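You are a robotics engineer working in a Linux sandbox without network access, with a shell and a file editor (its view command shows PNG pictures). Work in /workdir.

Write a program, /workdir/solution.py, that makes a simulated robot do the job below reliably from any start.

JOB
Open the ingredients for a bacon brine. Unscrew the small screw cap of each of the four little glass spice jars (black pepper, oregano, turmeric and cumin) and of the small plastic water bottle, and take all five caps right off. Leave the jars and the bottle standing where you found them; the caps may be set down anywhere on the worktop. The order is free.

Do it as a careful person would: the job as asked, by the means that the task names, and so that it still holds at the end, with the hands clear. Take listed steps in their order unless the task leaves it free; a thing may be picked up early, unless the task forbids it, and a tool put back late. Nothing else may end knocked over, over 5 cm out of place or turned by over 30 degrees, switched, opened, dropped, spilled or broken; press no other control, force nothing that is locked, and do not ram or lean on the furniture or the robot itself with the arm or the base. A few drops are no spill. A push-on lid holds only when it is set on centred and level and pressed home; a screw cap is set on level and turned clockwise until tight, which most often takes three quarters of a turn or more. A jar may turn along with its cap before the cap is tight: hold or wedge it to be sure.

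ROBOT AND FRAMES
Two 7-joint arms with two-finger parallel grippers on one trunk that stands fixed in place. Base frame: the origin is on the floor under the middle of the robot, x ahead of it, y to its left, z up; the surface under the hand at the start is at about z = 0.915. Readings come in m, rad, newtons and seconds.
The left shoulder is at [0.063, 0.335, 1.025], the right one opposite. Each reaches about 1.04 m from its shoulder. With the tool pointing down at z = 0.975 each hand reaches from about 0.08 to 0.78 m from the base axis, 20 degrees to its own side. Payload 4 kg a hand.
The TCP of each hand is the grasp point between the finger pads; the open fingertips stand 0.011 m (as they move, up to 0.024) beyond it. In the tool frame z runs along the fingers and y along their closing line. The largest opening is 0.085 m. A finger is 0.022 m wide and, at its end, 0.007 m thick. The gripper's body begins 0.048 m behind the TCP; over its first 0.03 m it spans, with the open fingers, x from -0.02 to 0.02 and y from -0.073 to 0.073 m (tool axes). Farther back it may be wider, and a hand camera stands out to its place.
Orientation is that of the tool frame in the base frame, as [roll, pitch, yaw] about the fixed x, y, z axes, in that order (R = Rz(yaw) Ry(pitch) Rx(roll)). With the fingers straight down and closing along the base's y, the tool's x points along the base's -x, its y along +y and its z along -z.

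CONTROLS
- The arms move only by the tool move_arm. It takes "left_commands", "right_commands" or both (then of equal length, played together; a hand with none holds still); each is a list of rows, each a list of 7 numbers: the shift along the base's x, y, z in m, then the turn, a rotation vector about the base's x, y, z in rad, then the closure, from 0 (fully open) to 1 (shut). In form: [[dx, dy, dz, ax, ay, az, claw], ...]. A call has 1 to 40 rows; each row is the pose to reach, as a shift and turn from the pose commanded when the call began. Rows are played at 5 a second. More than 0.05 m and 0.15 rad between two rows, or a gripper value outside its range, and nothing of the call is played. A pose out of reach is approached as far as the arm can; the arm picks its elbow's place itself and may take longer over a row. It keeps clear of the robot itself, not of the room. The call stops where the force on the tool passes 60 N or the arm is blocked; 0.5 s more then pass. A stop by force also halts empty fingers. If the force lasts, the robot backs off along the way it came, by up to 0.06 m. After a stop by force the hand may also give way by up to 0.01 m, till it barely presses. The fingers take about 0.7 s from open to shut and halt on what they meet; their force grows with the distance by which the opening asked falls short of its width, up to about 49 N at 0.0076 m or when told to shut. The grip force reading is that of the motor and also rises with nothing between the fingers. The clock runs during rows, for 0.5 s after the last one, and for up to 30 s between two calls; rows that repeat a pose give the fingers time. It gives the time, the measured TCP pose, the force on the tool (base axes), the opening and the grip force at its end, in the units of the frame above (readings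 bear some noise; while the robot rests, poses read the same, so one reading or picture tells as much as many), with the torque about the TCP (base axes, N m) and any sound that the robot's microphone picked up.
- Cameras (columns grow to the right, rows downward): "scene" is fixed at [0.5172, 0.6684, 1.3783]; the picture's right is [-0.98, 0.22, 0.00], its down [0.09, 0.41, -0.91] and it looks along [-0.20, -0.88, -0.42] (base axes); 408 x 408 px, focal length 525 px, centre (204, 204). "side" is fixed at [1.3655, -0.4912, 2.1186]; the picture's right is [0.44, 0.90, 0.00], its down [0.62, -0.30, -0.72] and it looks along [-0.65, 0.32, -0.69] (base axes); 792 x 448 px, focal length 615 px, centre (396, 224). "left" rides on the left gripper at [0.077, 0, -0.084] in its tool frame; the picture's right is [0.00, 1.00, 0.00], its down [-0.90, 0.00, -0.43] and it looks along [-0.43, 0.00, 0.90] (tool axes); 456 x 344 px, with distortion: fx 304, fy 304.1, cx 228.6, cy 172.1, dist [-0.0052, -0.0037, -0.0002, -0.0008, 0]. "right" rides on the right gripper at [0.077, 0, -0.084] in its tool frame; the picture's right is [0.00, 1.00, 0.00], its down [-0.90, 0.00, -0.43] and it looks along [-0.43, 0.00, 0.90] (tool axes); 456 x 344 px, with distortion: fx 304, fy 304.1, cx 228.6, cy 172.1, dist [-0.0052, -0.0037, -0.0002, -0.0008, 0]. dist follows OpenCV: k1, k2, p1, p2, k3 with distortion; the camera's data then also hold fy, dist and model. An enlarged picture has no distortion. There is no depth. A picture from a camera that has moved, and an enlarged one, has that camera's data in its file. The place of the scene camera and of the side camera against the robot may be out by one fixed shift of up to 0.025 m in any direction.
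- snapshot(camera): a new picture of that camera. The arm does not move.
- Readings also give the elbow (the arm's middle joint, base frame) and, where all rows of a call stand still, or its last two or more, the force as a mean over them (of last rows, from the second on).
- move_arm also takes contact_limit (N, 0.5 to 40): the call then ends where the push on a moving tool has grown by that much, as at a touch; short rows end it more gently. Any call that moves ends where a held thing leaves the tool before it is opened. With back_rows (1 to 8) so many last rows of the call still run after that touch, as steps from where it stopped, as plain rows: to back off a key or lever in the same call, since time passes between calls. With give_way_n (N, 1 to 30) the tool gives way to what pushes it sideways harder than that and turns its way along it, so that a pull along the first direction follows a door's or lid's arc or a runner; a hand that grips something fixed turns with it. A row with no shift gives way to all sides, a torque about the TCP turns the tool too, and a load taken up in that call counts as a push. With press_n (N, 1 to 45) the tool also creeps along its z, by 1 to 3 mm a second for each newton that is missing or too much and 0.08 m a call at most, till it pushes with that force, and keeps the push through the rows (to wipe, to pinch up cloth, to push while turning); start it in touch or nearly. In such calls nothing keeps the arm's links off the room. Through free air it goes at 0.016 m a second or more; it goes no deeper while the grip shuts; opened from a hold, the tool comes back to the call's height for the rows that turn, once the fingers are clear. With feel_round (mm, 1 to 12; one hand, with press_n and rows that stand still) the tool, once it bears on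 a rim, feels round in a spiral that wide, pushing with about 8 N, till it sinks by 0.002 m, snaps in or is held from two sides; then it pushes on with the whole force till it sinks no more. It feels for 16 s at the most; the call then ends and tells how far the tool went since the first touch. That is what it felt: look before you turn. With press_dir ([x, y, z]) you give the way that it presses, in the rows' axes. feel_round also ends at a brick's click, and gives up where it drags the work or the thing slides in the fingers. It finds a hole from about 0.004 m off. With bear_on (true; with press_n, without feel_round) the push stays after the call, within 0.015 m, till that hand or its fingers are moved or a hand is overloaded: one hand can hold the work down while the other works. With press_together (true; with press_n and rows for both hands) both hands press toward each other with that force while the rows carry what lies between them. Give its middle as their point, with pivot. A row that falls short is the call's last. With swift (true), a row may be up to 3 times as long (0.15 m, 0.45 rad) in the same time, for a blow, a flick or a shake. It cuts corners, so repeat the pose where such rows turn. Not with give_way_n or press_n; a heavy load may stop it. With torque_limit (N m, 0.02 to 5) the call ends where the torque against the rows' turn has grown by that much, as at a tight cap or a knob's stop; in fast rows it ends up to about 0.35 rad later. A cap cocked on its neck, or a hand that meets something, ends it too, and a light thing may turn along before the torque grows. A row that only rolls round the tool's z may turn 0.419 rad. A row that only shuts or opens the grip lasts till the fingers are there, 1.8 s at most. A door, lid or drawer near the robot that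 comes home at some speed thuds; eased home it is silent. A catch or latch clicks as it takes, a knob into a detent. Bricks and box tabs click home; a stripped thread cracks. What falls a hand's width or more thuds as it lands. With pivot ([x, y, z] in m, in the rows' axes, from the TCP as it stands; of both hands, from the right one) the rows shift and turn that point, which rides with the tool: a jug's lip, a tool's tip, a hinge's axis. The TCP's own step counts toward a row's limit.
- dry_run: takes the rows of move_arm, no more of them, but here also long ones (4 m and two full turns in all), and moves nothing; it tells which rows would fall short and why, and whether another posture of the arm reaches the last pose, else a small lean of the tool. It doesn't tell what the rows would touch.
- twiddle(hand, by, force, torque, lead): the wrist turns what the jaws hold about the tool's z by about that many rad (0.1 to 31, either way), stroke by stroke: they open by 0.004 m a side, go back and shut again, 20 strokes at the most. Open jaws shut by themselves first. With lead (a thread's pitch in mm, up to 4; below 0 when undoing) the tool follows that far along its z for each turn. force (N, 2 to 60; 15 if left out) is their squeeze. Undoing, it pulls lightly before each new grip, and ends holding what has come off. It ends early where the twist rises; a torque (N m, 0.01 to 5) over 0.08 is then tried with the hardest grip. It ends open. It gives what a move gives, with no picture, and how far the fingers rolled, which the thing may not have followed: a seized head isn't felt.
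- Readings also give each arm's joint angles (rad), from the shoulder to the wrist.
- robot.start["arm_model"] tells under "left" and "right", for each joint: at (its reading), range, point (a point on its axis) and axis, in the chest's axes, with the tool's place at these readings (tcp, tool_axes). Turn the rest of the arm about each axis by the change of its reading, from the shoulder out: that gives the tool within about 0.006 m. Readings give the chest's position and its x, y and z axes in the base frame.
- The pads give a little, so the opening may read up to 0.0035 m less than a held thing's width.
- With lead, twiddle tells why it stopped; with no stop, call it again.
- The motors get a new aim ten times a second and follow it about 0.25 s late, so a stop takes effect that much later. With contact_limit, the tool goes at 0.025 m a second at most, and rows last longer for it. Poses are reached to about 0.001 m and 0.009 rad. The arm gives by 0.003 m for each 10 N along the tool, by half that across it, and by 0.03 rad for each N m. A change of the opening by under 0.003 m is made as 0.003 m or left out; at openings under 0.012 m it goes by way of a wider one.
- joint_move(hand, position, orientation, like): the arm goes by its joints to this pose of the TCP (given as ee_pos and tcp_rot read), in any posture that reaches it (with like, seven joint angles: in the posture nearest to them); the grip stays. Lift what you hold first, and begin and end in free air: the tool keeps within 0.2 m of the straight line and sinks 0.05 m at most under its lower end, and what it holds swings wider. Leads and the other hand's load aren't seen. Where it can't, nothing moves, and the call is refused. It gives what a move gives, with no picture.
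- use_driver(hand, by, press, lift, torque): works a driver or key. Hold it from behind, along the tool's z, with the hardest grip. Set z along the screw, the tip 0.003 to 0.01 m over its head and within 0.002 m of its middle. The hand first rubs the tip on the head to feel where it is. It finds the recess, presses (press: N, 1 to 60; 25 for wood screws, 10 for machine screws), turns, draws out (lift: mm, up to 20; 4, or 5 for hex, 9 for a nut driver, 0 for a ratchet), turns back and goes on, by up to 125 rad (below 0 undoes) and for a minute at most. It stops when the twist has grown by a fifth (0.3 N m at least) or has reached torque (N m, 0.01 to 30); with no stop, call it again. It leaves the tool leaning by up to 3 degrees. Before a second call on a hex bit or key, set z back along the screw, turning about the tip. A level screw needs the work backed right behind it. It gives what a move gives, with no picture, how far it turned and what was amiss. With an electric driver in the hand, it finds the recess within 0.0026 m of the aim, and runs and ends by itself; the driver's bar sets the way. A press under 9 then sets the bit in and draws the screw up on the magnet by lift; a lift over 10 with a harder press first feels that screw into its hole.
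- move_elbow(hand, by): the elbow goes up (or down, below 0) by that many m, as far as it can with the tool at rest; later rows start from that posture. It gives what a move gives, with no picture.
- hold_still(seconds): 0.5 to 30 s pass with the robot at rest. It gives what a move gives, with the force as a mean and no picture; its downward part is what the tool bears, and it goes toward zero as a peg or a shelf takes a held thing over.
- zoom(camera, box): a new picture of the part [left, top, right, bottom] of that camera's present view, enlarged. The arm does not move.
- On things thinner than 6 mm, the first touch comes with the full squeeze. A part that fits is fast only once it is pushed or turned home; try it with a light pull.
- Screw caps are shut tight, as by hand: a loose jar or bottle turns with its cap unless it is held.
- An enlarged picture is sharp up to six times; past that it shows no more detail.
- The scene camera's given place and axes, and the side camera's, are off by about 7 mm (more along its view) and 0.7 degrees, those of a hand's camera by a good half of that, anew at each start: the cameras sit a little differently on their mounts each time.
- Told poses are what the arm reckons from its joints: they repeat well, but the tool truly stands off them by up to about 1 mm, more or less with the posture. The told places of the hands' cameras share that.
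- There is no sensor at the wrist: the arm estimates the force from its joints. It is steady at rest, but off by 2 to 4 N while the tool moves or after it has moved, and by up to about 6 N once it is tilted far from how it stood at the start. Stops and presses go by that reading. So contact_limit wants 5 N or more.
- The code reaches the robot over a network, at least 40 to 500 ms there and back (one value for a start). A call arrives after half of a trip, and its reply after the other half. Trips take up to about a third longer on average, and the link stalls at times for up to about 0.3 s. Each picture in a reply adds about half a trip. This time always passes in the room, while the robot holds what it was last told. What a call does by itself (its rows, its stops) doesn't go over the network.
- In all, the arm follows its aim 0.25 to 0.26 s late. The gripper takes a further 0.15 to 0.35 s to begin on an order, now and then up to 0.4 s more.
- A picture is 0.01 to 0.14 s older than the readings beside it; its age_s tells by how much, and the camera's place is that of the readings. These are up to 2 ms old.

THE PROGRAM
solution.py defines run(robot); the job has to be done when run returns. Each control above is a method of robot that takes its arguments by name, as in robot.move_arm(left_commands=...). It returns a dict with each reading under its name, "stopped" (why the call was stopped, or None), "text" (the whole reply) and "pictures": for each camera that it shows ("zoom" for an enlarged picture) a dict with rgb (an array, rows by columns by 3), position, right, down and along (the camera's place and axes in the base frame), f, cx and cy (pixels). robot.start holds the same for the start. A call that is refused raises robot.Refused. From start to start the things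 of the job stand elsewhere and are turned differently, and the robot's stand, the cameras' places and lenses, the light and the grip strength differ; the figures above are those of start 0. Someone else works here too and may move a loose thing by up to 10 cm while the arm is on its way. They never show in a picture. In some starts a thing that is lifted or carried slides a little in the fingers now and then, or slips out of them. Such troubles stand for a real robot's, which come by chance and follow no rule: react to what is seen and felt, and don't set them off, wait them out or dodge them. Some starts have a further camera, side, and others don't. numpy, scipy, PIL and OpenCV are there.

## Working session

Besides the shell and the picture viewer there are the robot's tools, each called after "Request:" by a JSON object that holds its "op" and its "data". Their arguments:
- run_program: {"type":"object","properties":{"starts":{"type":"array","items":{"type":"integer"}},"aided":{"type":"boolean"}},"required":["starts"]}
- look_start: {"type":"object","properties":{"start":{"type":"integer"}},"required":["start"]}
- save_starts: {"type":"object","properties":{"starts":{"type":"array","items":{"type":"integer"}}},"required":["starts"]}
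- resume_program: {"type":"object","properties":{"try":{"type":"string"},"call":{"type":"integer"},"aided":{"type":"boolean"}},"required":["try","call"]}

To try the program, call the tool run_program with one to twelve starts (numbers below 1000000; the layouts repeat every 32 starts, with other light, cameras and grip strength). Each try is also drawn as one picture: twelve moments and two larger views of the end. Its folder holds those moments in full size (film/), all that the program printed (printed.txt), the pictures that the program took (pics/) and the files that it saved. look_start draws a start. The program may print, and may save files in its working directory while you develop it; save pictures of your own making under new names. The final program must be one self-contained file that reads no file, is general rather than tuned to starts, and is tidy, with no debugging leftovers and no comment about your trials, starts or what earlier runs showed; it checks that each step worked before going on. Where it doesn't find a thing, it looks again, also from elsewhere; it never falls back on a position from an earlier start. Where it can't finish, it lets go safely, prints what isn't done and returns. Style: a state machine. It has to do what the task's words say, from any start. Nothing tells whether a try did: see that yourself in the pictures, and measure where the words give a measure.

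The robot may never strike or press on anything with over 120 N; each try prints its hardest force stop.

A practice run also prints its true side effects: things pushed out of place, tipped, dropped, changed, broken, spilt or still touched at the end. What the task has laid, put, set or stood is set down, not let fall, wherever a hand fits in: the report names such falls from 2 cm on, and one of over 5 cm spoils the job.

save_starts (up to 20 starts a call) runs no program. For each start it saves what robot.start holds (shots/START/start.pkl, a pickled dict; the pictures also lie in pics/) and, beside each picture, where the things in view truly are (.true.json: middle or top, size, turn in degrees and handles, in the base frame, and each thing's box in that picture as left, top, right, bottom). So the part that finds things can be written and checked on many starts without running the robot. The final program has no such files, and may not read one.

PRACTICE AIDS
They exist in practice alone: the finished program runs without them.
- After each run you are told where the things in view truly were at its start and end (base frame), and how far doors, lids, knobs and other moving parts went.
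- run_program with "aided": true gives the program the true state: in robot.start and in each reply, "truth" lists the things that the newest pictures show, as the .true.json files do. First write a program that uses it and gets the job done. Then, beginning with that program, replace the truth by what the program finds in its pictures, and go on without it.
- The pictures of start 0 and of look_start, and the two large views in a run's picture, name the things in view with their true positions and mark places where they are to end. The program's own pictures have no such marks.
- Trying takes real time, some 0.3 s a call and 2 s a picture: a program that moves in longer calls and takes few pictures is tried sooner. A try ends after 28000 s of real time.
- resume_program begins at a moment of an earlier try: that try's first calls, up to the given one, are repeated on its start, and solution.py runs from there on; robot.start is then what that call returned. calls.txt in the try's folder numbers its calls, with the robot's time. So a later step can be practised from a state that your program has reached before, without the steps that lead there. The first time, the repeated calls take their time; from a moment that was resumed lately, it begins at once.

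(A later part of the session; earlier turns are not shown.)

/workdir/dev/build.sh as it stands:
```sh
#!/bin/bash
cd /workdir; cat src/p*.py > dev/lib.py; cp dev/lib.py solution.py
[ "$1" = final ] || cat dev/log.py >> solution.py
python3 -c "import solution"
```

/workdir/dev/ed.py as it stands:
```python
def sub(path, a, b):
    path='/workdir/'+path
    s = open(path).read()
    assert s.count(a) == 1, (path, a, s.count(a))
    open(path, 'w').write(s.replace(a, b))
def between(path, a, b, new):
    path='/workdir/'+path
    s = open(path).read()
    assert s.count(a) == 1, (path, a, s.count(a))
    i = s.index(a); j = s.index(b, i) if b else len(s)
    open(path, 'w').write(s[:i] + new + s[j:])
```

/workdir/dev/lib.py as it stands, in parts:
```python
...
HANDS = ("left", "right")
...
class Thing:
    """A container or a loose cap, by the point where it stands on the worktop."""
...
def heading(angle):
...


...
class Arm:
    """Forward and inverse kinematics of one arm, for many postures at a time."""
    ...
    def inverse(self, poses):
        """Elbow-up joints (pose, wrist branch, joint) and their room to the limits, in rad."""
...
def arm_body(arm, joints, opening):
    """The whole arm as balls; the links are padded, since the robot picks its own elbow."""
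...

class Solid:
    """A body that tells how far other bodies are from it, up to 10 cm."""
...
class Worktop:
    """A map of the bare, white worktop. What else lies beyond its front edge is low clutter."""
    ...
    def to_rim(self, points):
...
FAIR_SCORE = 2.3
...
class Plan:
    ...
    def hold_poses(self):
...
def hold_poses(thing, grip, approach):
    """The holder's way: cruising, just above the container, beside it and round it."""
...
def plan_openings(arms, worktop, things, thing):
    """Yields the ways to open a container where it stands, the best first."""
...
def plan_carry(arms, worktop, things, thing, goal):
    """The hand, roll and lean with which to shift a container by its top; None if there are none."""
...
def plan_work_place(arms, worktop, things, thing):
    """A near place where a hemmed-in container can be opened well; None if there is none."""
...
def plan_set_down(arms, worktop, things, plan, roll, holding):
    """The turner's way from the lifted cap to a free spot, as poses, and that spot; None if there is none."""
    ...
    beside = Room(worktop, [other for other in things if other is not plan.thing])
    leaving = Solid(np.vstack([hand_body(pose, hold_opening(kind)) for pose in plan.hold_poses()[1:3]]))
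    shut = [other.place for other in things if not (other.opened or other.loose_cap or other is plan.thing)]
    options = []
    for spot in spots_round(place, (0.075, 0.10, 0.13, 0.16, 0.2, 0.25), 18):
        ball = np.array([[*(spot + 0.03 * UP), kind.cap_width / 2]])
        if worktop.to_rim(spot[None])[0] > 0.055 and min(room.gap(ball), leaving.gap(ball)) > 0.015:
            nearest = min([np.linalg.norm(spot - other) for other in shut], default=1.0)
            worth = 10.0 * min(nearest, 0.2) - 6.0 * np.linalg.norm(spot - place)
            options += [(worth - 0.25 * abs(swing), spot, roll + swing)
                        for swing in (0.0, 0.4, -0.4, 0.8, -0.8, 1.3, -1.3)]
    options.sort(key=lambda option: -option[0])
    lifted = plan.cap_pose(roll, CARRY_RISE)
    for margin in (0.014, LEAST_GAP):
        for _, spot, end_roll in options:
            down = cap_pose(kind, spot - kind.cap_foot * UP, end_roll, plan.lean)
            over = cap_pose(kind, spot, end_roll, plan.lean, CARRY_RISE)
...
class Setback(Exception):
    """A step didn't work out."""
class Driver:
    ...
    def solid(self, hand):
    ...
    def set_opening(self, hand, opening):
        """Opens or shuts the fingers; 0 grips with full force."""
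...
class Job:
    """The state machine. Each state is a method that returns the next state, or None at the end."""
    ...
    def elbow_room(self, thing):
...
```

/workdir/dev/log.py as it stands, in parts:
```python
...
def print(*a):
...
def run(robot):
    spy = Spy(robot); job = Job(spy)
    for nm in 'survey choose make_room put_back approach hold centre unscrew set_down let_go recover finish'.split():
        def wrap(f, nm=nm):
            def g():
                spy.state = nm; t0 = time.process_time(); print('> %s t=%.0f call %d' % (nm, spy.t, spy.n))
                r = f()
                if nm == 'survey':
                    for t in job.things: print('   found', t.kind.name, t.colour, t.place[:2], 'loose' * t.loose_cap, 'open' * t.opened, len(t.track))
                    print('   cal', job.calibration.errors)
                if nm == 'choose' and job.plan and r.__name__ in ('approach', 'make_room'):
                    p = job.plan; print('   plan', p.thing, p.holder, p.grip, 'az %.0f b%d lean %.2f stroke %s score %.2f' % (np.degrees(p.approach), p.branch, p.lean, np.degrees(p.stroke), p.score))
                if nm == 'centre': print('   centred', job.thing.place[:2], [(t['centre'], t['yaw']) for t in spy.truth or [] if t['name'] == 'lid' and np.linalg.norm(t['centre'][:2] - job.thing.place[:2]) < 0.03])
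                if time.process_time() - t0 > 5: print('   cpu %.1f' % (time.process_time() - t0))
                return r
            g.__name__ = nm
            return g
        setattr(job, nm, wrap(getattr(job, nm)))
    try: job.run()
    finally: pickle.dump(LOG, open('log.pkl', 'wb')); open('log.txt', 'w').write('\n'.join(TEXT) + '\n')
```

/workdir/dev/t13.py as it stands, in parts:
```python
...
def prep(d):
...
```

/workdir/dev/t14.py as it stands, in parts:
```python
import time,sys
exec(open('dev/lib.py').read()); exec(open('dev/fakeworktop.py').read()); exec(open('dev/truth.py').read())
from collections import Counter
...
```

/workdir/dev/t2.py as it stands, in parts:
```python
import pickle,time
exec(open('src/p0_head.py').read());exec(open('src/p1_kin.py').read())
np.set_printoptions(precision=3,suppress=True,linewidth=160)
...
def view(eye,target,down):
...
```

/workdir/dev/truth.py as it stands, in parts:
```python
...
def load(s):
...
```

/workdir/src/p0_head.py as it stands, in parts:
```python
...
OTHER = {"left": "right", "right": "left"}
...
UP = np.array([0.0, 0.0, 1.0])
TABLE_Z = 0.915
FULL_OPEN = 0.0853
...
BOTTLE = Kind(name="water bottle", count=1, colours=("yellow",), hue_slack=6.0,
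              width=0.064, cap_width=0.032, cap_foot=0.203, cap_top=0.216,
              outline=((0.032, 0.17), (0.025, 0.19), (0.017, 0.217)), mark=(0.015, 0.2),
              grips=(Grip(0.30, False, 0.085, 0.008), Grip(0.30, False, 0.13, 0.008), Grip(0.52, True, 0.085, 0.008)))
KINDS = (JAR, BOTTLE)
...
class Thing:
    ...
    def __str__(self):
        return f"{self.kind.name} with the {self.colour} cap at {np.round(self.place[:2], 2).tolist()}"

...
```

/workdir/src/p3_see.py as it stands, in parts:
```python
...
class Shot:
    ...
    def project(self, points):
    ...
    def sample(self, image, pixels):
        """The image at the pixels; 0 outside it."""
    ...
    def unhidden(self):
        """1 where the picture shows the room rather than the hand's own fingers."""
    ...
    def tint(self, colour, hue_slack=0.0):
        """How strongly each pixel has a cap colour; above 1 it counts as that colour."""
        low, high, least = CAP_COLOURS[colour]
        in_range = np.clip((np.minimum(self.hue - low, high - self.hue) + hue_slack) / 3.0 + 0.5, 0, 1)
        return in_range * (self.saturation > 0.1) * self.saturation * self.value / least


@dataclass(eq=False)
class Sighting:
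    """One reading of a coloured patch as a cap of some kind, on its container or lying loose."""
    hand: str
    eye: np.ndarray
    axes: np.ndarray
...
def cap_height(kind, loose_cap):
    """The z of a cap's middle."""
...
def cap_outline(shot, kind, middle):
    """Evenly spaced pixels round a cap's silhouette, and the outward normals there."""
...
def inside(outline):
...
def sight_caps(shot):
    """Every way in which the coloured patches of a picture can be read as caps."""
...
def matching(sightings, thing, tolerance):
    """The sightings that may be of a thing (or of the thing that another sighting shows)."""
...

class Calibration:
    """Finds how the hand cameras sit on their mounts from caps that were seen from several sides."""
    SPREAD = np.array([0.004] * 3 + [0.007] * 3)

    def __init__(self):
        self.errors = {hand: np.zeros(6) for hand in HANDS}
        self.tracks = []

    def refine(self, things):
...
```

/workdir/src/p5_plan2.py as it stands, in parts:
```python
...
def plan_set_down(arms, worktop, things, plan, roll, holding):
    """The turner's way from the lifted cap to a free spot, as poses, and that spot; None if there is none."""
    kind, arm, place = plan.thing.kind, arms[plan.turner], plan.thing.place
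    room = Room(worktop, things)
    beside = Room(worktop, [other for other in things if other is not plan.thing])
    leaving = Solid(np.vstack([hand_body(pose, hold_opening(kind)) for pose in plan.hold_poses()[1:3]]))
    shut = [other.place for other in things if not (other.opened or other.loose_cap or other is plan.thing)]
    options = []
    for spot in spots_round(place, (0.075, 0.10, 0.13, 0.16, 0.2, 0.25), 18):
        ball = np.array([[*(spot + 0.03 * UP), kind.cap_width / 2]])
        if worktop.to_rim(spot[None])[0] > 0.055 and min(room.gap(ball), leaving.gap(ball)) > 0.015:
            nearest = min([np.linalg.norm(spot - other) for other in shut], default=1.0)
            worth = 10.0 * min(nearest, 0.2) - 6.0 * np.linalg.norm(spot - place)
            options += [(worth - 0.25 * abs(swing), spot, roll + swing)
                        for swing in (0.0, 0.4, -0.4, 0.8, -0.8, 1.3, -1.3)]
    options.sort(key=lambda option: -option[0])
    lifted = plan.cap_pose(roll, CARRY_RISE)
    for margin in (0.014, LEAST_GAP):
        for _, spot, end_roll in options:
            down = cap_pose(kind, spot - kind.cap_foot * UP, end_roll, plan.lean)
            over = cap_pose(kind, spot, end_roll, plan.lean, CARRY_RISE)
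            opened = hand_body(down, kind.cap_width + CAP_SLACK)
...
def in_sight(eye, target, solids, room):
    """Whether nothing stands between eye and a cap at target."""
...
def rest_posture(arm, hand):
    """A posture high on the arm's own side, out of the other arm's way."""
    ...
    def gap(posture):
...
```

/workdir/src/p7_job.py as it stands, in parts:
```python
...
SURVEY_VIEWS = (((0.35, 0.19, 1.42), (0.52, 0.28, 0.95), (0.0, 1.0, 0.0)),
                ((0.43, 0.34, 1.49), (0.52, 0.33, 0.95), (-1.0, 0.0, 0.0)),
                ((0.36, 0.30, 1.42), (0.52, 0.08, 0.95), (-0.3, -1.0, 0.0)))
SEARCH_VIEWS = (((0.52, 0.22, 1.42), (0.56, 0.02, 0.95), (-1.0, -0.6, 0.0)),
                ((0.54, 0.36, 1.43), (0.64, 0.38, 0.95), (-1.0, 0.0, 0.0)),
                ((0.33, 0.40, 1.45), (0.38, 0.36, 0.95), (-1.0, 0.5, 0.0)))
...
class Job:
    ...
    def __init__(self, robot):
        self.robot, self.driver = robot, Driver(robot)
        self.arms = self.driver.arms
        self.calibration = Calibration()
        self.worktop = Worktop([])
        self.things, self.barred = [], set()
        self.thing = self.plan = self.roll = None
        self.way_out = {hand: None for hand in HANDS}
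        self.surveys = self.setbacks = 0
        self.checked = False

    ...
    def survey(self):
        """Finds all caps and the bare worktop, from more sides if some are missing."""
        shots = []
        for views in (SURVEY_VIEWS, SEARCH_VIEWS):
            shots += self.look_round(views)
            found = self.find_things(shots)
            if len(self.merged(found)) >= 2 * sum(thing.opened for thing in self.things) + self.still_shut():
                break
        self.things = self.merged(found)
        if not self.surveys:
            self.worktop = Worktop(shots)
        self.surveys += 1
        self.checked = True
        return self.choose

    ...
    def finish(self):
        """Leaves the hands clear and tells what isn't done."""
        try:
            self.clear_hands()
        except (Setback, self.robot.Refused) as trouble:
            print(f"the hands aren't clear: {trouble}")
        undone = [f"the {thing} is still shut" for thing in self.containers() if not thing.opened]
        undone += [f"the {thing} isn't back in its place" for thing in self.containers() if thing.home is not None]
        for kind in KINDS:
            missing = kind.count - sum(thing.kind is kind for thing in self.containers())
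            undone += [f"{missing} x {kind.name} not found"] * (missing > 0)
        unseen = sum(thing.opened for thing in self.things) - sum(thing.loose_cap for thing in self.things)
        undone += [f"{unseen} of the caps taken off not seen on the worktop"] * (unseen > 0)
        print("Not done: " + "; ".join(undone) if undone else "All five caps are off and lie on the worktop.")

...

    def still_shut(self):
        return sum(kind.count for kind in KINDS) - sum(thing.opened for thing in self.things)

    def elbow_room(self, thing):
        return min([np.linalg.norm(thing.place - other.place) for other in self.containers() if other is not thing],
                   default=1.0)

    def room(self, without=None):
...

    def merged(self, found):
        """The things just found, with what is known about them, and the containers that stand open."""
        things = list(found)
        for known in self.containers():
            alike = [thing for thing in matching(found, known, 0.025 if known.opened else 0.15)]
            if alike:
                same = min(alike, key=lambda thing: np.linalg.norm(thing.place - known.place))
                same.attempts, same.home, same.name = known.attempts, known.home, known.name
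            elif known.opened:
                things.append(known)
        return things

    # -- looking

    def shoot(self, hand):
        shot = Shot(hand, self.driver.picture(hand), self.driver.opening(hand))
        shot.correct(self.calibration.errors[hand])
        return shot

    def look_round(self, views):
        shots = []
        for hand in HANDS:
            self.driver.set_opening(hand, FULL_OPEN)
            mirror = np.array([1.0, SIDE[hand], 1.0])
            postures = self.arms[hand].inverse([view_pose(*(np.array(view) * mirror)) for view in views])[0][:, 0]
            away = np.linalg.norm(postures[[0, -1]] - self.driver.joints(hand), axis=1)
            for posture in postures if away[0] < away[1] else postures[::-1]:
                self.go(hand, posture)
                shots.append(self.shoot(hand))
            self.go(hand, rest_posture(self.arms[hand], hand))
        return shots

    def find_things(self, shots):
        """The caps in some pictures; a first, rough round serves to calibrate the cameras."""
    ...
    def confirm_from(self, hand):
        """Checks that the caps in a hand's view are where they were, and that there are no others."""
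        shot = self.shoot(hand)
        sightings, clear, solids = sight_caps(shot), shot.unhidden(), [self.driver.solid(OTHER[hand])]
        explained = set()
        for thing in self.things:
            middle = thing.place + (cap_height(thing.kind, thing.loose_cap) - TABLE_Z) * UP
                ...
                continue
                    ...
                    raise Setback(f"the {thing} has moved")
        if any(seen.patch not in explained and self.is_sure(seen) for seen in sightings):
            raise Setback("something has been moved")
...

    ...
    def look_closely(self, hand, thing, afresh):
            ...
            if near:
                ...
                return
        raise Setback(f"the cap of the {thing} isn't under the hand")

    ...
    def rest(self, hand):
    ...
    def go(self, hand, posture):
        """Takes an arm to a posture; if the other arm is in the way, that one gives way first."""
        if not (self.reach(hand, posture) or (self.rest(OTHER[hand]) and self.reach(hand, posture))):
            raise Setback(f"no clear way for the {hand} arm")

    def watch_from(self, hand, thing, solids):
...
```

```bash
cd /workdir; grep -B4 -A6 "left the tool" runs/009_start115/log.txt | cut -c1-330; cat runs/009_start115/printed.txt | head -20; ls runs/009_start115
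```

```text
    #164 334s move_ l n3 [0.6774, 0.0501, 1.0326] F [-2.2, -2.2, -2.7] Mz 0.11 w 0.0391 47.4 q [0.46, 0.79, 0.03, 0.74, 0.04, 1.41, -0.27]  
> set_down t=334 call 164
    #165 338s move_ l n3 [0.6767, 0.0502, 1.0552] F [-1.3, -1.4, -2.1] Mz 0.1 w 0.0391 47.7 q [0.46, 0.8, 0.03, 0.65, 0.03, 1.48, -0.27]  
    #166 341s move_ l n10 [0.5282, -0.0745, 1.0552] F [0.4, -1.2, -1.1] Mz 0.04 w 0.0391 47.6 q [0.48, 0.68, -0.33, 0.91, 0.05, 1.41, 0.74]  
    #167 342s move_ l n6 [0.5285, -0.0744, 1.0002] F [0.2, -1.6, -2.1] Mz 0.18 w 0.0 32.4 q [0.47, 0.7, -0.33, 1.06, 0.06, 1.25, 0.75] EXTRA ['stopped in row 4 (left hand): the held thing left the tool; the commanded pose is now the measured one'] stopped in row 4 (left hand): the held thing left the tool; the commanded pose is 
set_down: the load has slipped out of the left hand
> recover t=342 call 167
    #168 344s move_ l n1 [0.5285, -0.0744, 1.0003] F [0.3, -1.7, -2.1] Mz 0.19 w 0.0505 0.1 q [0.47, 0.7, -0.33, 1.06, 0.06, 1.25, 0.75]  
    #169 347s move_ l n11 [0.5285, -0.0745, 1.2097] F [-0.8, -2.0, -1.7] Mz 0.16 w 0.0505 0.1 q [0.55, 0.68, -0.32, 0.41, 0.07, 1.79, 0.73]  
    #170 352s joint l n0 [0.42, 0.4196, 1.3602] F [0.5, -1.3, -1.2] Mz 0.11 w 0.0505 0.0 q [-0.76, -0.27, 0.0, 1.41, -0.64, 1.41, 0.8]  
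    #171 353s move_ r n1 [0.6788, 0.0504, 0.9572] F [-2.4, 1.0, -1.7] Mz 0.3 w 0.0629 0.0 q [1.0, 1.1, 0.08, 1.04, 1.3, 1.31, -2.09]  
set_down: the load has slipped out of the left hand
All five caps are off and lie on the worktop.
calls.txt
film
film.png
log.pkl
log.txt
pics
printed.txt
solution.py
```

```bash
cd /workdir; cat dev/fakeworktop.py dev/truth.py; cat > dev/t15.py <<'E'
# whole sequences offline: scores, carry length, distance from the rim
import time,sys
src=open('dev/lib.py').read()
if sys.argv[1]!='-': src=src.replace("worth = 10.0 * min(nearest, 0.2) - 6.0 * np.linalg.norm(spot - place)",sys.argv[1])
exec(src); exec(open('dev/fakeworktop.py').read()); exec(open('dev/truth.py').read())
R=[]
for s in map(int,sys.argv[2:]):
    d,T,edge=load(s);arms={h:Arm(d,h) for h in HANDS};W=Worktop(edge,edge+0.385);out=[]
    C=list(T)
    for _ in range(5):
        t=min([t for t in C if not t.opened],key=lambda t:min(np.linalg.norm(t.place-o.place) for o in C if o is not t))
        p=next(plan_openings(arms,W,T,t),None); home=t.place; mv=''
        if p is None or p.score<FAIR_SCORE:
            spot=plan_work_place(arms,W,T,t)
            if spot is not None: t.place=spot; mv='m'; p=next(plan_openings(arms,W,T,t),None)
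        if p is None: out.append('NONE'); t.opened=True; continue
        H=arms[p.holder]; q=H.inverse(p.hold_poses())[0][3,p.branch]
        sd=plan_set_down(arms,W,T,p,p.stroke[1],Solid(arm_body(H,q,t.kind.width)))
        t.opened=True
        if sd is None: out.append('NOSPOT'); continue
        T.append(Thing(t.kind,t.colour,sd[1],True)); R.append((p.score,np.linalg.norm(sd[1]-t.place),sd[1][0]-edge,W.to_rim(sd[1][None])[0]))
        out.append('%.1f%s %.2f %.2f|'%(R[-1][0],mv,R[-1][1],R[-1][2]))
        if mv:
            if plan_carry(arms,W,T,t,home) is None: out.append('NOBACK')
            t.place=home
    print('%2d'%s,*out,flush=True)
print(np.percentile(R,[0,10,50,90,100],axis=0).round(3),np.mean(R,0).round(3))
E
(time python3 dev/t15.py - $(seq 0 31)) > /tmp/a.txt 2>&1 &
python3 dev/t15.py "worth = 10.0 * min(nearest, 0.16) + 12.0 * min(worktop.to_rim(spot[None])[0], 0.12) - 8.0 * np.linalg.norm(spot - place)" $(seq 0 31) > /tmp/b.txt 2>&1; wait; paste /tmp/a.txt /tmp/b.txt
```

```text
class Worktop:
    CLUTTER_HEIGHT=0.09
    def __init__(s,edge,back): s.edge=edge;s.back=back
    def to_clutter(s,p): return s.back-p[:,0]
    def to_rim(s,p): return np.minimum(s.back-p[:,0],p[:,0]-s.edge)
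import json,glob,pickle
def load(s):
    d=pickle.load(open(f'/workdir/shots/{s}/start.pkl','rb'));th={}
    for f in glob.glob(f'/workdir/shots/{s}/pics/*.true.json'):
        for t in json.load(open(f))['things']: th[(t['name'],tuple(t['centre']))]=t
    T=[Thing(JAR if t['name']=='spice jar' else BOTTLE,'?',np.array(t['centre'][:2]+[TABLE_Z])) for t in th.values() if t['name'] in('spice jar','water bottle')]
    # table edge from the left picture
    c=d['pictures']['left'];g=c['rgb'][:,215:240].min(2).mean(1);r=np.argmax(g>90)
    ray=c['along']+c['down']*(r-c['cy'])/c['f'];edge=(c['position']+ray*(TABLE_Z-c['position'][2])/ray[2])[0]
    return d,T,edge
 0 3.5 0.25 0.33| 3.9 0.13 0.27| 3.8 0.10 0.11| 3.9 0.10 0.28| 4.0 0.16 0.10|	 0 3.5 0.25 0.33| 3.9 0.13 0.27| 3.8 0.10 0.14| 3.9 0.10 0.25| 4.0 0.13 0.14|
 1 3.6 0.08 0.17| 3.6 0.10 0.06| 3.9 0.10 0.32| 3.9 0.10 0.06| 4.0 0.13 0.10|	 1 3.6 0.08 0.17| 3.6 0.10 0.21| 3.9 0.10 0.27| 3.9 0.10 0.12| 4.0 0.13 0.13|
 2 3.8 0.16 0.10| 3.4 0.13 0.31| 3.4 0.20 0.08| 3.9 0.25 0.30| 3.9 0.10 0.29|	 2 3.8 0.13 0.16| 3.4 0.13 0.26| 3.4 0.16 0.12| 3.9 0.25 0.30| 3.9 0.10 0.23|
 3 3.6 0.25 0.24| 3.2 0.10 0.15| 3.5 0.25 0.23| 3.9 0.10 0.32| 4.0 0.10 0.18|	 3 3.6 0.25 0.24| 3.2 0.10 0.15| 3.5 0.25 0.23| 3.9 0.10 0.28| 4.0 0.10 0.18|
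 4 3.9 0.10 0.33| 4.0 0.13 0.21| 3.9 0.10 0.28| 3.9 0.10 0.32| 3.9 0.10 0.11|	 4 3.9 0.10 0.27| 4.0 0.10 0.24| 3.9 0.16 0.32| 3.9 0.10 0.25| 3.9 0.10 0.14|
 5 3.9 0.13 0.23| 3.6 0.10 0.12| 3.4 0.10 0.12| 3.8 0.10 0.11| 3.7 0.13 0.25|	 5 3.9 0.10 0.25| 3.6 0.10 0.12| 3.4 0.10 0.12| 3.8 0.10 0.13| 3.7 0.13 0.25|
 6 3.9 0.13 0.26| 3.8 0.20 0.24| 3.6 0.10 0.08| 3.9 0.10 0.27| 4.0 0.13 0.08|	 6 3.9 0.10 0.21| 3.8 0.20 0.24| 3.6 0.10 0.13| 3.9 0.10 0.27| 4.0 0.13 0.19|
 7 3.4 0.16 0.19| 3.9 0.13 0.15| 3.7 0.13 0.20| 3.5 0.10 0.06| 4.0 0.10 0.25|	 7 3.4 0.16 0.19| 3.9 0.10 0.13| 3.7 0.10 0.15| 3.5 0.10 0.14| 4.0 0.10 0.25|
 8 3.9 0.10 0.08| 3.8 0.13 0.09| 3.6 0.10 0.17| 3.6 0.10 0.21| 3.6 0.10 0.15|	 8 3.9 0.10 0.13| 3.8 0.13 0.12| 3.6 0.10 0.17| 3.6 0.10 0.20| 3.6 0.10 0.14|
 9 3.9 0.13 0.26| 3.9 0.10 0.24| 3.7 0.10 0.14| 4.0 0.16 0.10| 3.9 0.10 0.18|	 9 3.9 0.10 0.25| 3.9 0.10 0.25| 3.7 0.10 0.12| 4.0 0.13 0.13| 3.9 0.10 0.18|
10 3.9 0.13 0.23| 3.9 0.16 0.10| 3.2 0.10 0.28| 3.8 0.10 0.13| 3.7 0.13 0.25|	10 3.9 0.10 0.24| 3.9 0.16 0.10| 3.2 0.10 0.28| 3.8 0.10 0.15| 3.7 0.13 0.25|
11 3.7 0.10 0.11| 3.9 0.10 0.25| 3.8 0.10 0.16| 3.9 0.10 0.30| 4.0 0.13 0.20|	11 3.7 0.10 0.19| 3.9 0.10 0.25| 3.8 0.10 0.16| 3.9 0.10 0.22| 4.0 0.10 0.22|
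12 3.5 0.13 0.25| 3.4m 0.10 0.30| 3.9 0.20 0.13| 3.9 0.10 0.26| 4.0 0.13 0.23|	12 3.5 0.10 0.27| 3.4m 0.10 0.30| 3.9 0.20 0.13| 3.9 0.10 0.26| 4.0 0.13 0.23|
13 3.9 0.10 0.26| 3.9 0.13 0.23| 3.7 0.10 0.14| 3.9 0.10 0.29| 3.7 0.10 0.19|	13 3.9 0.10 0.26| 3.9 0.13 0.23| 3.7 0.10 0.20| 3.9 0.10 0.23| 3.7 0.10 0.19|
14 3.9 0.10 0.31| 3.9 0.10 0.19| 4.0 0.13 0.25| 3.7 0.10 0.13| 3.9 0.13 0.24|	14 3.9 0.10 0.31| 3.9 0.10 0.19| 4.0 0.13 0.21| 3.7 0.10 0.17| 3.9 0.13 0.24|
15 3.6m 0.13 0.28| 3.0 0.16 0.10| 3.9 0.13 0.12| 3.6 0.13 0.27| 3.9 0.10 0.30|	15 3.6m 0.13 0.28| 3.0 0.10 0.16| 3.9 0.13 0.12| 3.6 0.13 0.27| 3.9 0.10 0.27|
16 3.6 0.10 0.24| 3.9 0.13 0.08| 3.9 0.10 0.30| 4.0 0.13 0.07| 3.9 0.10 0.08|	16 3.6 0.10 0.24| 3.9 0.10 0.25| 3.9 0.10 0.22| 4.0 0.13 0.20| 3.9 0.10 0.13|
17 3.7m 0.10 0.28| 3.9 0.10 0.16| 3.9 0.10 0.20| 3.7 0.13 0.15| 3.6 0.10 0.18|	17 3.7m 0.10 0.25| 3.9 0.10 0.16| 3.9 0.10 0.20| 3.7 0.13 0.15| 3.6 0.10 0.18|
18 3.1 0.25 0.29| 3.3 0.10 0.13| 3.9 0.13 0.24| 3.9 0.10 0.11| 4.0 0.13 0.07|	18 3.1 0.20 0.24| 3.3 0.10 0.13| 3.9 0.10 0.19| 3.9 0.10 0.11| 4.0 0.13 0.23|
19 3.1 0.20 0.15| 3.1 0.10 0.30| 3.9 0.10 0.32| 3.9 0.10 0.26| 3.7 0.13 0.26|	19 3.1 0.20 0.15| 3.1 0.10 0.26| 3.9 0.10 0.28| 3.9 0.10 0.21| 3.7 0.13 0.26|
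20 3.9 0.20 0.07| 3.6 0.10 0.30| 3.9 0.10 0.30| 3.9 0.10 0.23| 4.0 0.16 0.21|	20 3.9 0.20 0.12| 3.6 0.10 0.26| 3.9 0.13 0.24| 3.7 0.10 0.23| 4.0 0.13 0.16|
21 2.5 0.20 0.30| 3.9 0.10 0.17| 3.9 0.16 0.19| 3.5 0.10 0.18| 4.0 0.13 0.24|	21 2.5 0.07 0.28| 3.9 0.10 0.17| 3.9 0.13 0.17| 3.5 0.10 0.22| 4.0 0.10 0.26|
22 3.8 0.25 0.30| 3.8 0.10 0.18| 3.8 0.10 0.27| 2.8 0.08 0.31| 3.9 0.10 0.26|	22 3.8 0.20 0.25| 3.8 0.10 0.18| 3.8 0.10 0.19| 2.8 0.08 0.28| 3.9 0.10 0.15|
23 3.7 0.10 0.10| 3.9 0.10 0.24| 3.9 0.10 0.28| 3.9 0.10 0.33| 4.0 0.10 0.08|	23 3.7 0.10 0.16| 3.9 0.10 0.24| 3.9 0.10 0.28| 3.9 0.13 0.27| 4.0 0.10 0.14|
24 3.9 0.13 0.20| 2.8 0.10 0.32| 3.6 0.13 0.24| 3.7 0.13 0.06| 3.2 0.13 0.17|	24 3.9 0.10 0.24| 2.8 0.08 0.29| 3.6 0.13 0.24| 3.7 0.16 0.11| 3.2 0.20 0.16|
25 3.5 0.16 0.09| 3.2 0.13 0.31| 3.4 0.13 0.11| 2.8 0.25 0.07| 3.9 0.10 0.26|	25 3.5 0.13 0.14| 3.2 0.13 0.27| 3.4 0.10 0.14| 2.8 0.25 0.07| 3.9 0.10 0.26|
26 3.9 0.10 0.21| 3.9 0.10 0.31| 3.9 0.10 0.30| 3.9 0.10 0.23| 4.0 0.13 0.17|	26 3.9 0.10 0.21| 3.9 0.10 0.28| 3.9 0.10 0.27| 3.9 0.10 0.23| 4.0 0.13 0.17|
27 3.9 0.10 0.31| 3.8 0.10 0.07| 3.9 0.10 0.28| 4.0 0.13 0.26| 3.8 0.10 0.09|	27 3.9 0.10 0.30| 3.8 0.10 0.13| 3.9 0.10 0.28| 4.0 0.13 0.26| 3.8 0.10 0.14|
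28 3.9 0.10 0.14| 3.3m 0.10 0.29| 4.0 0.13 0.19| 3.9 0.10 0.28| 3.9 0.10 0.10|	28 3.9 0.10 0.14| 3.3m 0.10 0.27| 4.0 0.10 0.21| 3.9 0.10 0.25| 3.9 0.10 0.13|
29 3.9 0.10 0.30| 4.0 0.10 0.08| 3.9 0.10 0.07| 3.9 0.13 0.24| 3.9 0.10 0.28|	29 3.9 0.10 0.23| 4.0 0.10 0.14| 3.9 0.10 0.13| 3.9 0.13 0.24| 3.9 0.10 0.23|
30 3.5 0.10 0.14| 3.6 0.13 0.09| 3.7 0.10 0.08| 4.0 0.13 0.14| 3.9 0.10 0.28|	30 3.5 0.10 0.14| 3.6 0.13 0.20| 3.7 0.10 0.15| 4.0 0.13 0.14| 3.9 0.10 0.17|
31 3.6 0.10 0.13| 4.0 0.16 0.10| 3.9 0.10 0.11| 3.9 0.10 0.27| 3.9 0.10 0.27|	31 3.6 0.10 0.13| 4.0 0.13 0.14| 3.9 0.10 0.14| 3.9 0.10 0.27| 3.9 0.10 0.19|
[[2.453 0.075 0.056 0.055]	[[2.453 0.075 0.072 0.057]
 [3.366 0.1   0.083 0.072]	 [3.366 0.1   0.127 0.106]
 [3.896 0.1   0.212 0.115]	 [3.896 0.1   0.21  0.138]
 [4.    0.16  0.302 0.173]	 [4.    0.16  0.275 0.179]
 [4.    0.25  0.33  0.192]] [3.753 0.122 0.2   0.118]	 [4.    0.25  0.328 0.192]] [3.752 0.117 0.204 0.14 ]
	
real	4m57.838s	
user	4m51.159s	
sys	0m0.741s	
```

```bash
cd /workdir; python3 - <<'E'
import sys; sys.path.insert(0,'dev')
from ed import *
p='src/p5_plan2.py'
between(p,'''        ball = np.array([[*(spot + 0.03 * UP), kind.cap_width / 2]])''','''            options += [(worth''','''        ball, to_rim = np.array([[*(spot + 0.03 * UP), kind.cap_width / 2]]), worktop.to_rim(spot[None])[0]
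        if to_rim > 0.055 and min(room.gap(ball), leaving.gap(ball)) > 0.015:
            nearest = min([np.linalg.norm(spot - other) for other in shut], default=1.0)
            worth = 10.0 * min(nearest, 0.16) + 12.0 * min(to_rim, 0.12) - 8.0 * np.linalg.norm(spot - place)
''')
p='src/p3_see.py'
sub(p,'''        return in_range * (self.saturation > 0.1) * self.saturation * self.value / least
''','''        return in_range * (self.saturation > 0.1) * self.saturation * self.value / least

    def marks(self, kind):
        """From 0 to 1, how much each pixel is like an open container's mark: the spice, or the bottle's neck band."""
        if kind is BOTTLE:
            return np.clip(2 * self.tint("yellow", kind.hue_slack), 0, 1)
        return np.clip(np.maximum((self.saturation - 0.12) / 0.15, (0.6 - self.value) / 0.2), 0, 1)
''')
sub(p,'''class Calibration:''','''def spots_about(place, reach):
    steps = np.arange(-reach, reach + 0.001, 0.003)
    return place + np.array(list(product(steps, steps, [0.0])))


def marked_share(shots, kind, spots, scale=1.0):
    """For each spot, how much of the ring where an open container has its mark shows it; nan if out of view."""
    radius, height = kind.mark
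    points = spots[:, None] + [scale * radius * heading(angle) + height * UP for angle in np.arange(12) * np.pi / 6]
    marked = views = 0.0
    for shot in shots:
        pixels, clear = shot.project(points), shot.unhidden()
        marked += shot.sample(clear * shot.marks(kind), pixels).mean(1)
        views += shot.sample(clear, pixels).mean(1)
    return marked / np.where(views > 0.99, views, np.nan)


def open_container_shows(shots, thing):
    """Whether an open container is seen at its place; None if that place is out of view."""
    share = marked_share(shots, thing.kind, spots_about(thing.place, 0.006)).max()
    return None if np.isnan(share) else bool(share > 0.4)


def trace_open_container(shots, worktop, things, thing):
    """Where an open container stands that has been moved; None if it isn't seen."""
    spots = spots_about(thing.place, 0.111)
    contrast = marked_share(shots, thing.kind, spots) - marked_share(shots, thing.kind, spots, 2.5)
    contrast = np.nan_to_num(contrast) * (worktop.to_rim(spots) > 0.015)
    for other in things:
        contrast *= other is thing or np.linalg.norm(spots - other.place, axis=1) > thing.kind.width
    return spots[contrast.argmax()] if contrast.max() > 0.55 else None


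class Calibration:''')
p='src/p7_job.py'
between(p,'''        """Finds all caps and the bare worktop, from more''','''        if not self.surveys:''','''        """Finds the containers, the caps and the bare worktop, from more sides if something is missing."""
        shots = []
        for views in (SURVEY_VIEWS, SEARCH_VIEWS):
            shots += self.look_round(views)
            self.take_stock(shots)
            if not self.missing():
                break
''')
between(p,'''        for kind in KINDS:
            missing = kind.count''','''        print("Not done''','''        undone += self.missing()
''')
between(p,'''    def still_shut(self):''','''    def elbow_room''','''    def missing(self):
        """What ought to be on the worktop but hasn't been seen."""
        gaps = [f"the {thing} isn't seen any more" for thing in self.unseen]
        for kind in KINDS:
            containers = [thing for thing in self.containers() if thing.kind is kind]
            caps = sum(thing.loose_cap for thing in self.things if thing.kind is kind)
            gaps += [f"a {kind.name} isn't found"] * (kind.count - len(containers))
            gaps += [f"a {kind.name}'s cap isn't found"] * (sum(thing.opened for thing in containers) - caps)
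        return gaps

''')
between(p,'''    def merged(self, found):''','''    # -- looking''','''    def take_stock(self, shots):
        """Matches the things in some pictures with the known ones. Those not seen still count as obstacles."""
        found = self.find_things(shots)
        new, lost = list(found), list(self.things)
        for tolerance, known in product((0.025, 0.15), self.things):
            alike = matching(new, known, 0.025 if known.opened else tolerance)
            if alike and known in lost:
                alike[0].attempts, alike[0].home, alike[0].name = known.attempts, known.home, known.name
                new.remove(alike[0])
                lost.remove(known)
        self.things = found + lost
        self.unseen = [thing for thing in lost if not (thing.opened and self.find_open(shots, thing))]

    def find_open(self, shots, thing):
        """Whether an open container is seen standing; if it has been moved, its new place is noted."""
        shows = open_container_shows(shots, thing)
        place = trace_open_container(shots, self.worktop, self.things, thing) if shows is False else None
        if place is not None:
            thing.place = place
        return bool(shows) or place is not None

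''')
sub(p,'''        self.things, self.barred = [], set()''','''        self.things, self.unseen, self.barred = [], [], set()''')
sub(p,'''            self.driver.set_opening(hand, FULL_OPEN)
            mirror''','''            self.rest(OTHER[hand])
            self.driver.set_opening(hand, FULL_OPEN)
            mirror''')
sub(p,'''                shots.append(self.shoot(hand))
            self.go(hand, rest_posture(self.arms[hand], hand))
''','''                shots.append(self.shoot(hand))
            self.rest(hand)
''')
between(p,'''        """Checks that the caps in a hand's view''','''        if any(seen.patch not in explained''','''        """Checks that the things in a hand's view are where they were, and that there are no other caps."""
        shot = self.shoot(hand)
        sightings, clear, solids = sight_caps(shot), shot.unhidden(), [self.driver.solid(OTHER[hand])]
        explained = {seen.patch for thing in self.things for seen in matching(sightings, thing, 0.012)}
        for thing in self.things:
            z = TABLE_Z + thing.kind.mark[1] if thing.opened else cap_height(thing.kind, thing.loose_cap)
            middle = np.append(thing.place[:2], z)
            pixels = inside(cap_outline(shot, thing.kind, middle)[0])
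            if (thing in self.unseen or shot.sample(clear, pixels).min() < 1
                    or not in_sight(shot.eye, middle, solids, self.room(thing))):
                continue
            if thing.opened:
                there = open_container_shows([shot], thing) is not False
            else:
                near = matching(sightings, thing, 0.006)
                thing.track += [seen for seen in near[:1] if seen.merit > 0.7]
                tint = shot.sample(shot.tint(thing.colour, thing.kind.hue_slack), pixels)
                there = near or np.mean(tint > 0.7) >= 0.75
            if not there:
                raise Setback(f"the {thing} has moved")
''')
p='src/p0_head.py'
sub(p,'''        return f"{self.kind.name} with the {self.colour} cap at {np.round(self.place[:2], 2).tolist()}"''','''        name = f"{self.colour} cap" if self.loose_cap else f"{self.colour}-capped {self.kind.name}"
        return f"{name} at {np.round(self.place[:2], 2).tolist()}"''')
sub('src/p7_job.py','''raise Setback(f"the cap of the {thing} isn't under the hand")''','''raise Setback(f"the {thing} isn't under the hand")''')
E
dev/build.sh; python3 dev/logs.py 010_start215:290-290 010_start211:130-130 010_start228:104-104 010_start201:226-226 010_start220:319-319 009_start120:294-294 >/dev/null
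```

```text
(no output)
```

View /workdir/dev/m.png

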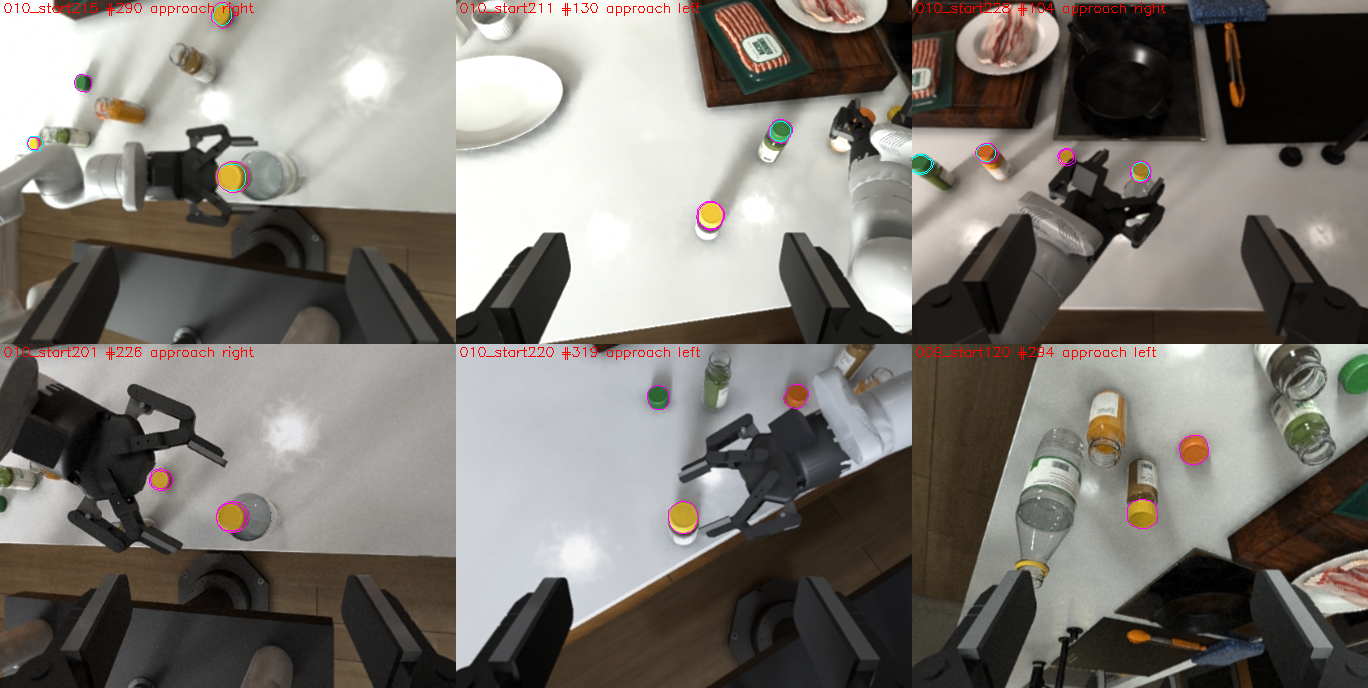

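```bash
cd /workdir; python3 - <<'E'
import sys; sys.path.insert(0,'dev')
from ed import *
sub('dev/log.py','''    try: job.run()
''','''    if spy.truth is not None: fake_moves(job, robot)
    try: job.run()
''')
open('dev/log.py','a').write('''
def fake_moves(job, robot):
    """Aided runs only: displace what the program believes, as if someone had moved the thing."""
    rng = np.random.default_rng(int(robot.start['pictures']['left']['rgb'].sum()))
    when = {int(rng.integers(0, 2)): 'target', int(rng.integers(2, 5)): str(rng.choice(['open', 'open', 'target', 'cap']))}
    choose, confirm, skip = job.choose, job.confirm, [0]
    def new_choose():
        what = when.pop(sum(t.opened for t in job.things), None)
        shut = [t for t in job.containers() if not t.opened]
        if what and shut and all(t.home is None for t in job.things):
            target = min(shut, key=lambda t: (t.attempts, job.elbow_room(t)))
            pool = [t for t in job.things if (t.opened if what == 'open' else t.loose_cap)]
            t = target if what == 'target' else min(pool, key=lambda t: np.linalg.norm(t.place - target.place))
            for _ in range(200):
                d = rng.uniform(0.015, 0.1) * heading(rng.uniform(0, 7)); p = t.place + d
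                if job.worktop.to_rim(p[None])[0] > 0.05 and all(np.linalg.norm(p - o.place) > 0.075 for o in job.things if o is not t): break
            skip[0] = int(rng.choice([0, 1, 1]))
            print('FAKE', what, t, 'by', d[:2].round(3), 'skip', skip[0]); t.place = p; t.track = []
        return choose()
    def new_confirm():
        if skip[0]: skip[0] -= 1
        else: confirm()
    new_choose.__name__ = 'choose'
    job.choose, job.confirm = new_choose, new_confirm
''')
E
dev/build.sh; cat > dev/t16.py <<'E'
# take_stock offline, with displaced open containers
import sys; sys.path.insert(0,'dev')
from t13 import *
import copy
rng=np.random.default_rng(0); bad=0;n=0;errs=[]
for d in sys.argv[1:]:
    things,shots,top,_=prep(d)
    for t in [t for t in things if t.opened]:
        assert open_container_shows(shots,t),(d,str(t))
        home=t.place
        for _ in range(2):
            for _ in range(200):
                p=home+rng.uniform(0.02,0.1)*heading(rng.uniform(0,7))
                if top.to_rim(p[None])[0]>0.04 and all(np.linalg.norm(p-o.place)>0.06 for o in things if o is not t): break
            t.place=p; sh=open_container_shows(shots,t); pl=trace_open_container(shots,top,things,t); n+=1
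            if sh is not False or pl is None or np.linalg.norm(pl-home)>0.012: bad+=1; print(d,t,(p-home).round(3),sh,None if pl is None else (pl-home).round(3))
            else: errs.append(np.linalg.norm(pl-home))
        t.place=home
print(bad,n,np.percentile(errs,[50,90,100]))
job=Job.__new__(Job); job.calibration=Calibration(); job.worktop=top; job.things=things; job.take_stock(shots); print(job.missing(),[str(t) for t in job.things])
job.things=[]; job.take_stock(_[:6] if 0 else prep(d)[3][:6]); print(job.missing(),[str(t) for t in job.things])
E
python3 dev/t16.py runs/010* > /tmp/a.txt & python3 dev/t16.py runs/009* > /tmp/b.txt; wait; cat /tmp/a.txt /tmp/b.txt
```

```text
runs/010_start200 yellow-capped spice jar at [0.53, -0.2] [0.023 0.003 0.   ] True [-0.001 -0.006  0.   ]
runs/010_start200 yellow-capped spice jar at [0.41, 0.25] [0.014 0.017 0.   ] True [ 0.002 -0.001  0.   ]
runs/010_start200 orange-capped spice jar at [0.44, -0.06] [ 0.01  -0.029  0.   ] True [-0.002  0.004  0.   ]
runs/010_start201 orange-capped spice jar at [0.51, 0.03] [ 0.024 -0.012  0.   ] True [ 0.    -0.003  0.   ]
runs/010_start202 green-capped spice jar at [0.46, 0.09] [ 0.011 -0.027  0.   ] True [-0.001  0.003  0.   ]
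runs/010_start202 orange-capped spice jar at [0.57, 0.01] [ 0.021 -0.005  0.   ] True [0.003 0.001 0.   ]
runs/010_start208 orange-capped spice jar at [0.44, -0.02] [ 0.009 -0.021  0.   ] True [ 0.003 -0.003  0.   ]
runs/010_start208 yellow-capped spice jar at [0.39, 0.31] [0.068 0.014 0.   ] False None
runs/010_start208 yellow-capped spice jar at [0.4, 0.3] [0.077 0.009 0.   ] False None
runs/010_start208 yellow-capped water bottle at [0.35, -0.43] [-0.073 -0.035  0.   ] None [-0.001  0.001  0.   ]
runs/010_start211 yellow-capped spice jar at [0.64, -0.01] [-0.013  0.027  0.   ] True [ 0.002 -0.003  0.   ]
runs/010_start211 yellow-capped spice jar at [0.52, 0.37] [-0.017  0.012  0.   ] True [ 0.001 -0.003  0.   ]
runs/010_start219 orange-capped spice jar at [0.52, -0.13] [-0.03  -0.018  0.   ] True [-0.     0.003  0.   ]
runs/010_start219 yellow-capped spice jar at [0.4, -0.2] [ 0.013 -0.016  0.   ] True [-0.002 -0.001  0.   ]
runs/010_start220 green-capped spice jar at [0.62, 0.05] [ 0.009 -0.023  0.   ] True [-0.003  0.001  0.   ]
runs/010_start220 green-capped spice jar at [0.59, 0.08] [-0.025  0.01   0.   ] True [-0.001  0.001  0.   ]
runs/010_start221 yellow-capped spice jar at [0.59, 0.24] [ 0.023 -0.011  0.   ] True [-0.004 -0.002  0.   ]
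runs/010_start221 yellow-capped water bottle at [0.46, -0.43] [ 0.007 -0.03   0.   ] None [0.001 0.003 0.   ]
runs/010_start222 orange-capped spice jar at [0.52, -0.05] [ 0.006 -0.022  0.   ] True [ 0.003 -0.001  0.   ]
runs/010_start228 orange-capped spice jar at [0.71, -0.06] [0.077 0.002 0.   ] True [-0.001  0.002  0.   ]
runs/010_start228 yellow-capped water bottle at [0.48, -0.45] [-0.05 -0.07  0.  ] None [ 0.001 -0.001  0.   ]
runs/010_start228 yellow-capped spice jar at [0.62, -0.26] [0.026 0.003 0.   ] True [-0.001  0.     0.   ]
22 120 [0.0037 0.0061 0.0072]
[] ['yellow cap at [0.67, -0.2]', 'orange cap at [0.61, -0.16]', 'yellow cap at [0.48, 0.26]', 'green cap at [0.65, 0.16]', 'yellow cap at [0.55, -0.48]', 'green-capped spice jar at [0.6, 0.07]', 'yellow-capped spice jar at [0.43, 0.18]', 'orange-capped spice jar at [0.63, -0.06]', 'yellow-capped water bottle at [0.53, -0.38]', 'yellow-capped spice jar at [0.59, -0.27]']
[] ['yellow-capped spice jar at [0.59, -0.27]', 'green-capped spice jar at [0.6, 0.07]', 'yellow-capped spice jar at [0.43, 0.18]', 'orange-capped spice jar at [0.63, -0.06]', 'yellow-capped water bottle at [0.53, -0.38]']
runs/009_start104 yellow-capped spice jar at [0.53, -0.19] [0.023 0.003 0.   ] True [-0.001 -0.003  0.   ]
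runs/009_start104 yellow-capped spice jar at [0.41, 0.25] [0.014 0.017 0.   ] True [ 0.002 -0.001  0.   ]
runs/009_start104 orange-capped spice jar at [0.44, -0.06] [ 0.01  -0.029  0.   ] True [ 0.001 -0.002  0.   ]
runs/009_start111 yellow-capped spice jar at [0.54, -0.16] [-0.016 -0.022  0.   ] True [ 0.008 -0.004  0.   ]
runs/009_start113 yellow-capped spice jar at [0.49, -0.15] [ 0.021 -0.005  0.   ] True [-0.006 -0.002  0.   ]
runs/009_start113 yellow-capped spice jar at [0.57, 0.35] [ 0.009 -0.021  0.   ] True [-0.003 -0.003  0.   ]
runs/009_start114 orange-capped spice jar at [0.34, 0.02] [-0.005  0.04   0.   ] None [ 0.004 -0.005  0.   ]
runs/009_start114 orange-capped spice jar at [0.33, 0.0] [-0.013  0.027  0.   ] None [ 0.005 -0.003  0.   ]
runs/009_start115 yellow-capped spice jar at [0.65, -0.07] [-0.001 -0.031  0.   ] True [ 0.002 -0.004  0.   ]
runs/009_start117 yellow-capped spice jar at [0.61, 0.21] [ 0.013 -0.016  0.   ] True [0.007 0.002 0.   ]
runs/009_start117 orange-capped spice jar at [0.38, -0.01] [ 0.009 -0.023  0.   ] True [-0.003  0.001  0.   ]
runs/009_start120 orange-capped spice jar at [0.51, -0.0] [0.029 0.007 0.   ] True [-0.004  0.001  0.   ]
runs/009_start120 orange-capped spice jar at [0.49, -0.03] [ 0.006 -0.022  0.   ] True [-0.006  0.002  0.   ]
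runs/009_start121 orange-capped spice jar at [0.65, 0.01] [ 0.034 -0.008  0.   ] True [ 0.004 -0.002  0.   ]
runs/009_start122 green-capped spice jar at [0.52, 0.11] [ 0.006 -0.02   0.   ] True [-0.003 -0.002  0.   ]
runs/009_start124 orange-capped spice jar at [0.49, -0.12] [0.026 0.003 0.   ] True [0.005 0.    0.   ]
runs/009_start124 yellow-capped spice jar at [0.43, 0.27] [0.005 0.023 0.   ] True [0.002 0.002 0.   ]
17 120 [0.0034 0.0067 0.01  ]
[] ['yellow cap at [0.67, -0.21]', 'yellow cap at [0.48, 0.33]', 'orange cap at [0.54, -0.05]', 'green cap at [0.66, 0.16]', 'yellow cap at [0.57, -0.47]', 'yellow-capped spice jar at [0.55, -0.17]', 'green-capped spice jar at [0.61, 0.07]', 'orange-capped spice jar at [0.47, -0.12]', 'yellow-capped spice jar at [0.43, 0.24]', 'yellow-capped water bottle at [0.54, -0.34]']
[] ['green-capped spice jar at [0.61, 0.07]', 'yellow-capped spice jar at [0.55, -0.17]', 'orange-capped spice jar at [0.47, -0.12]', 'yellow-capped spice jar at [0.43, 0.24]', 'yellow-capped water bottle at [0.54, -0.34]']
```

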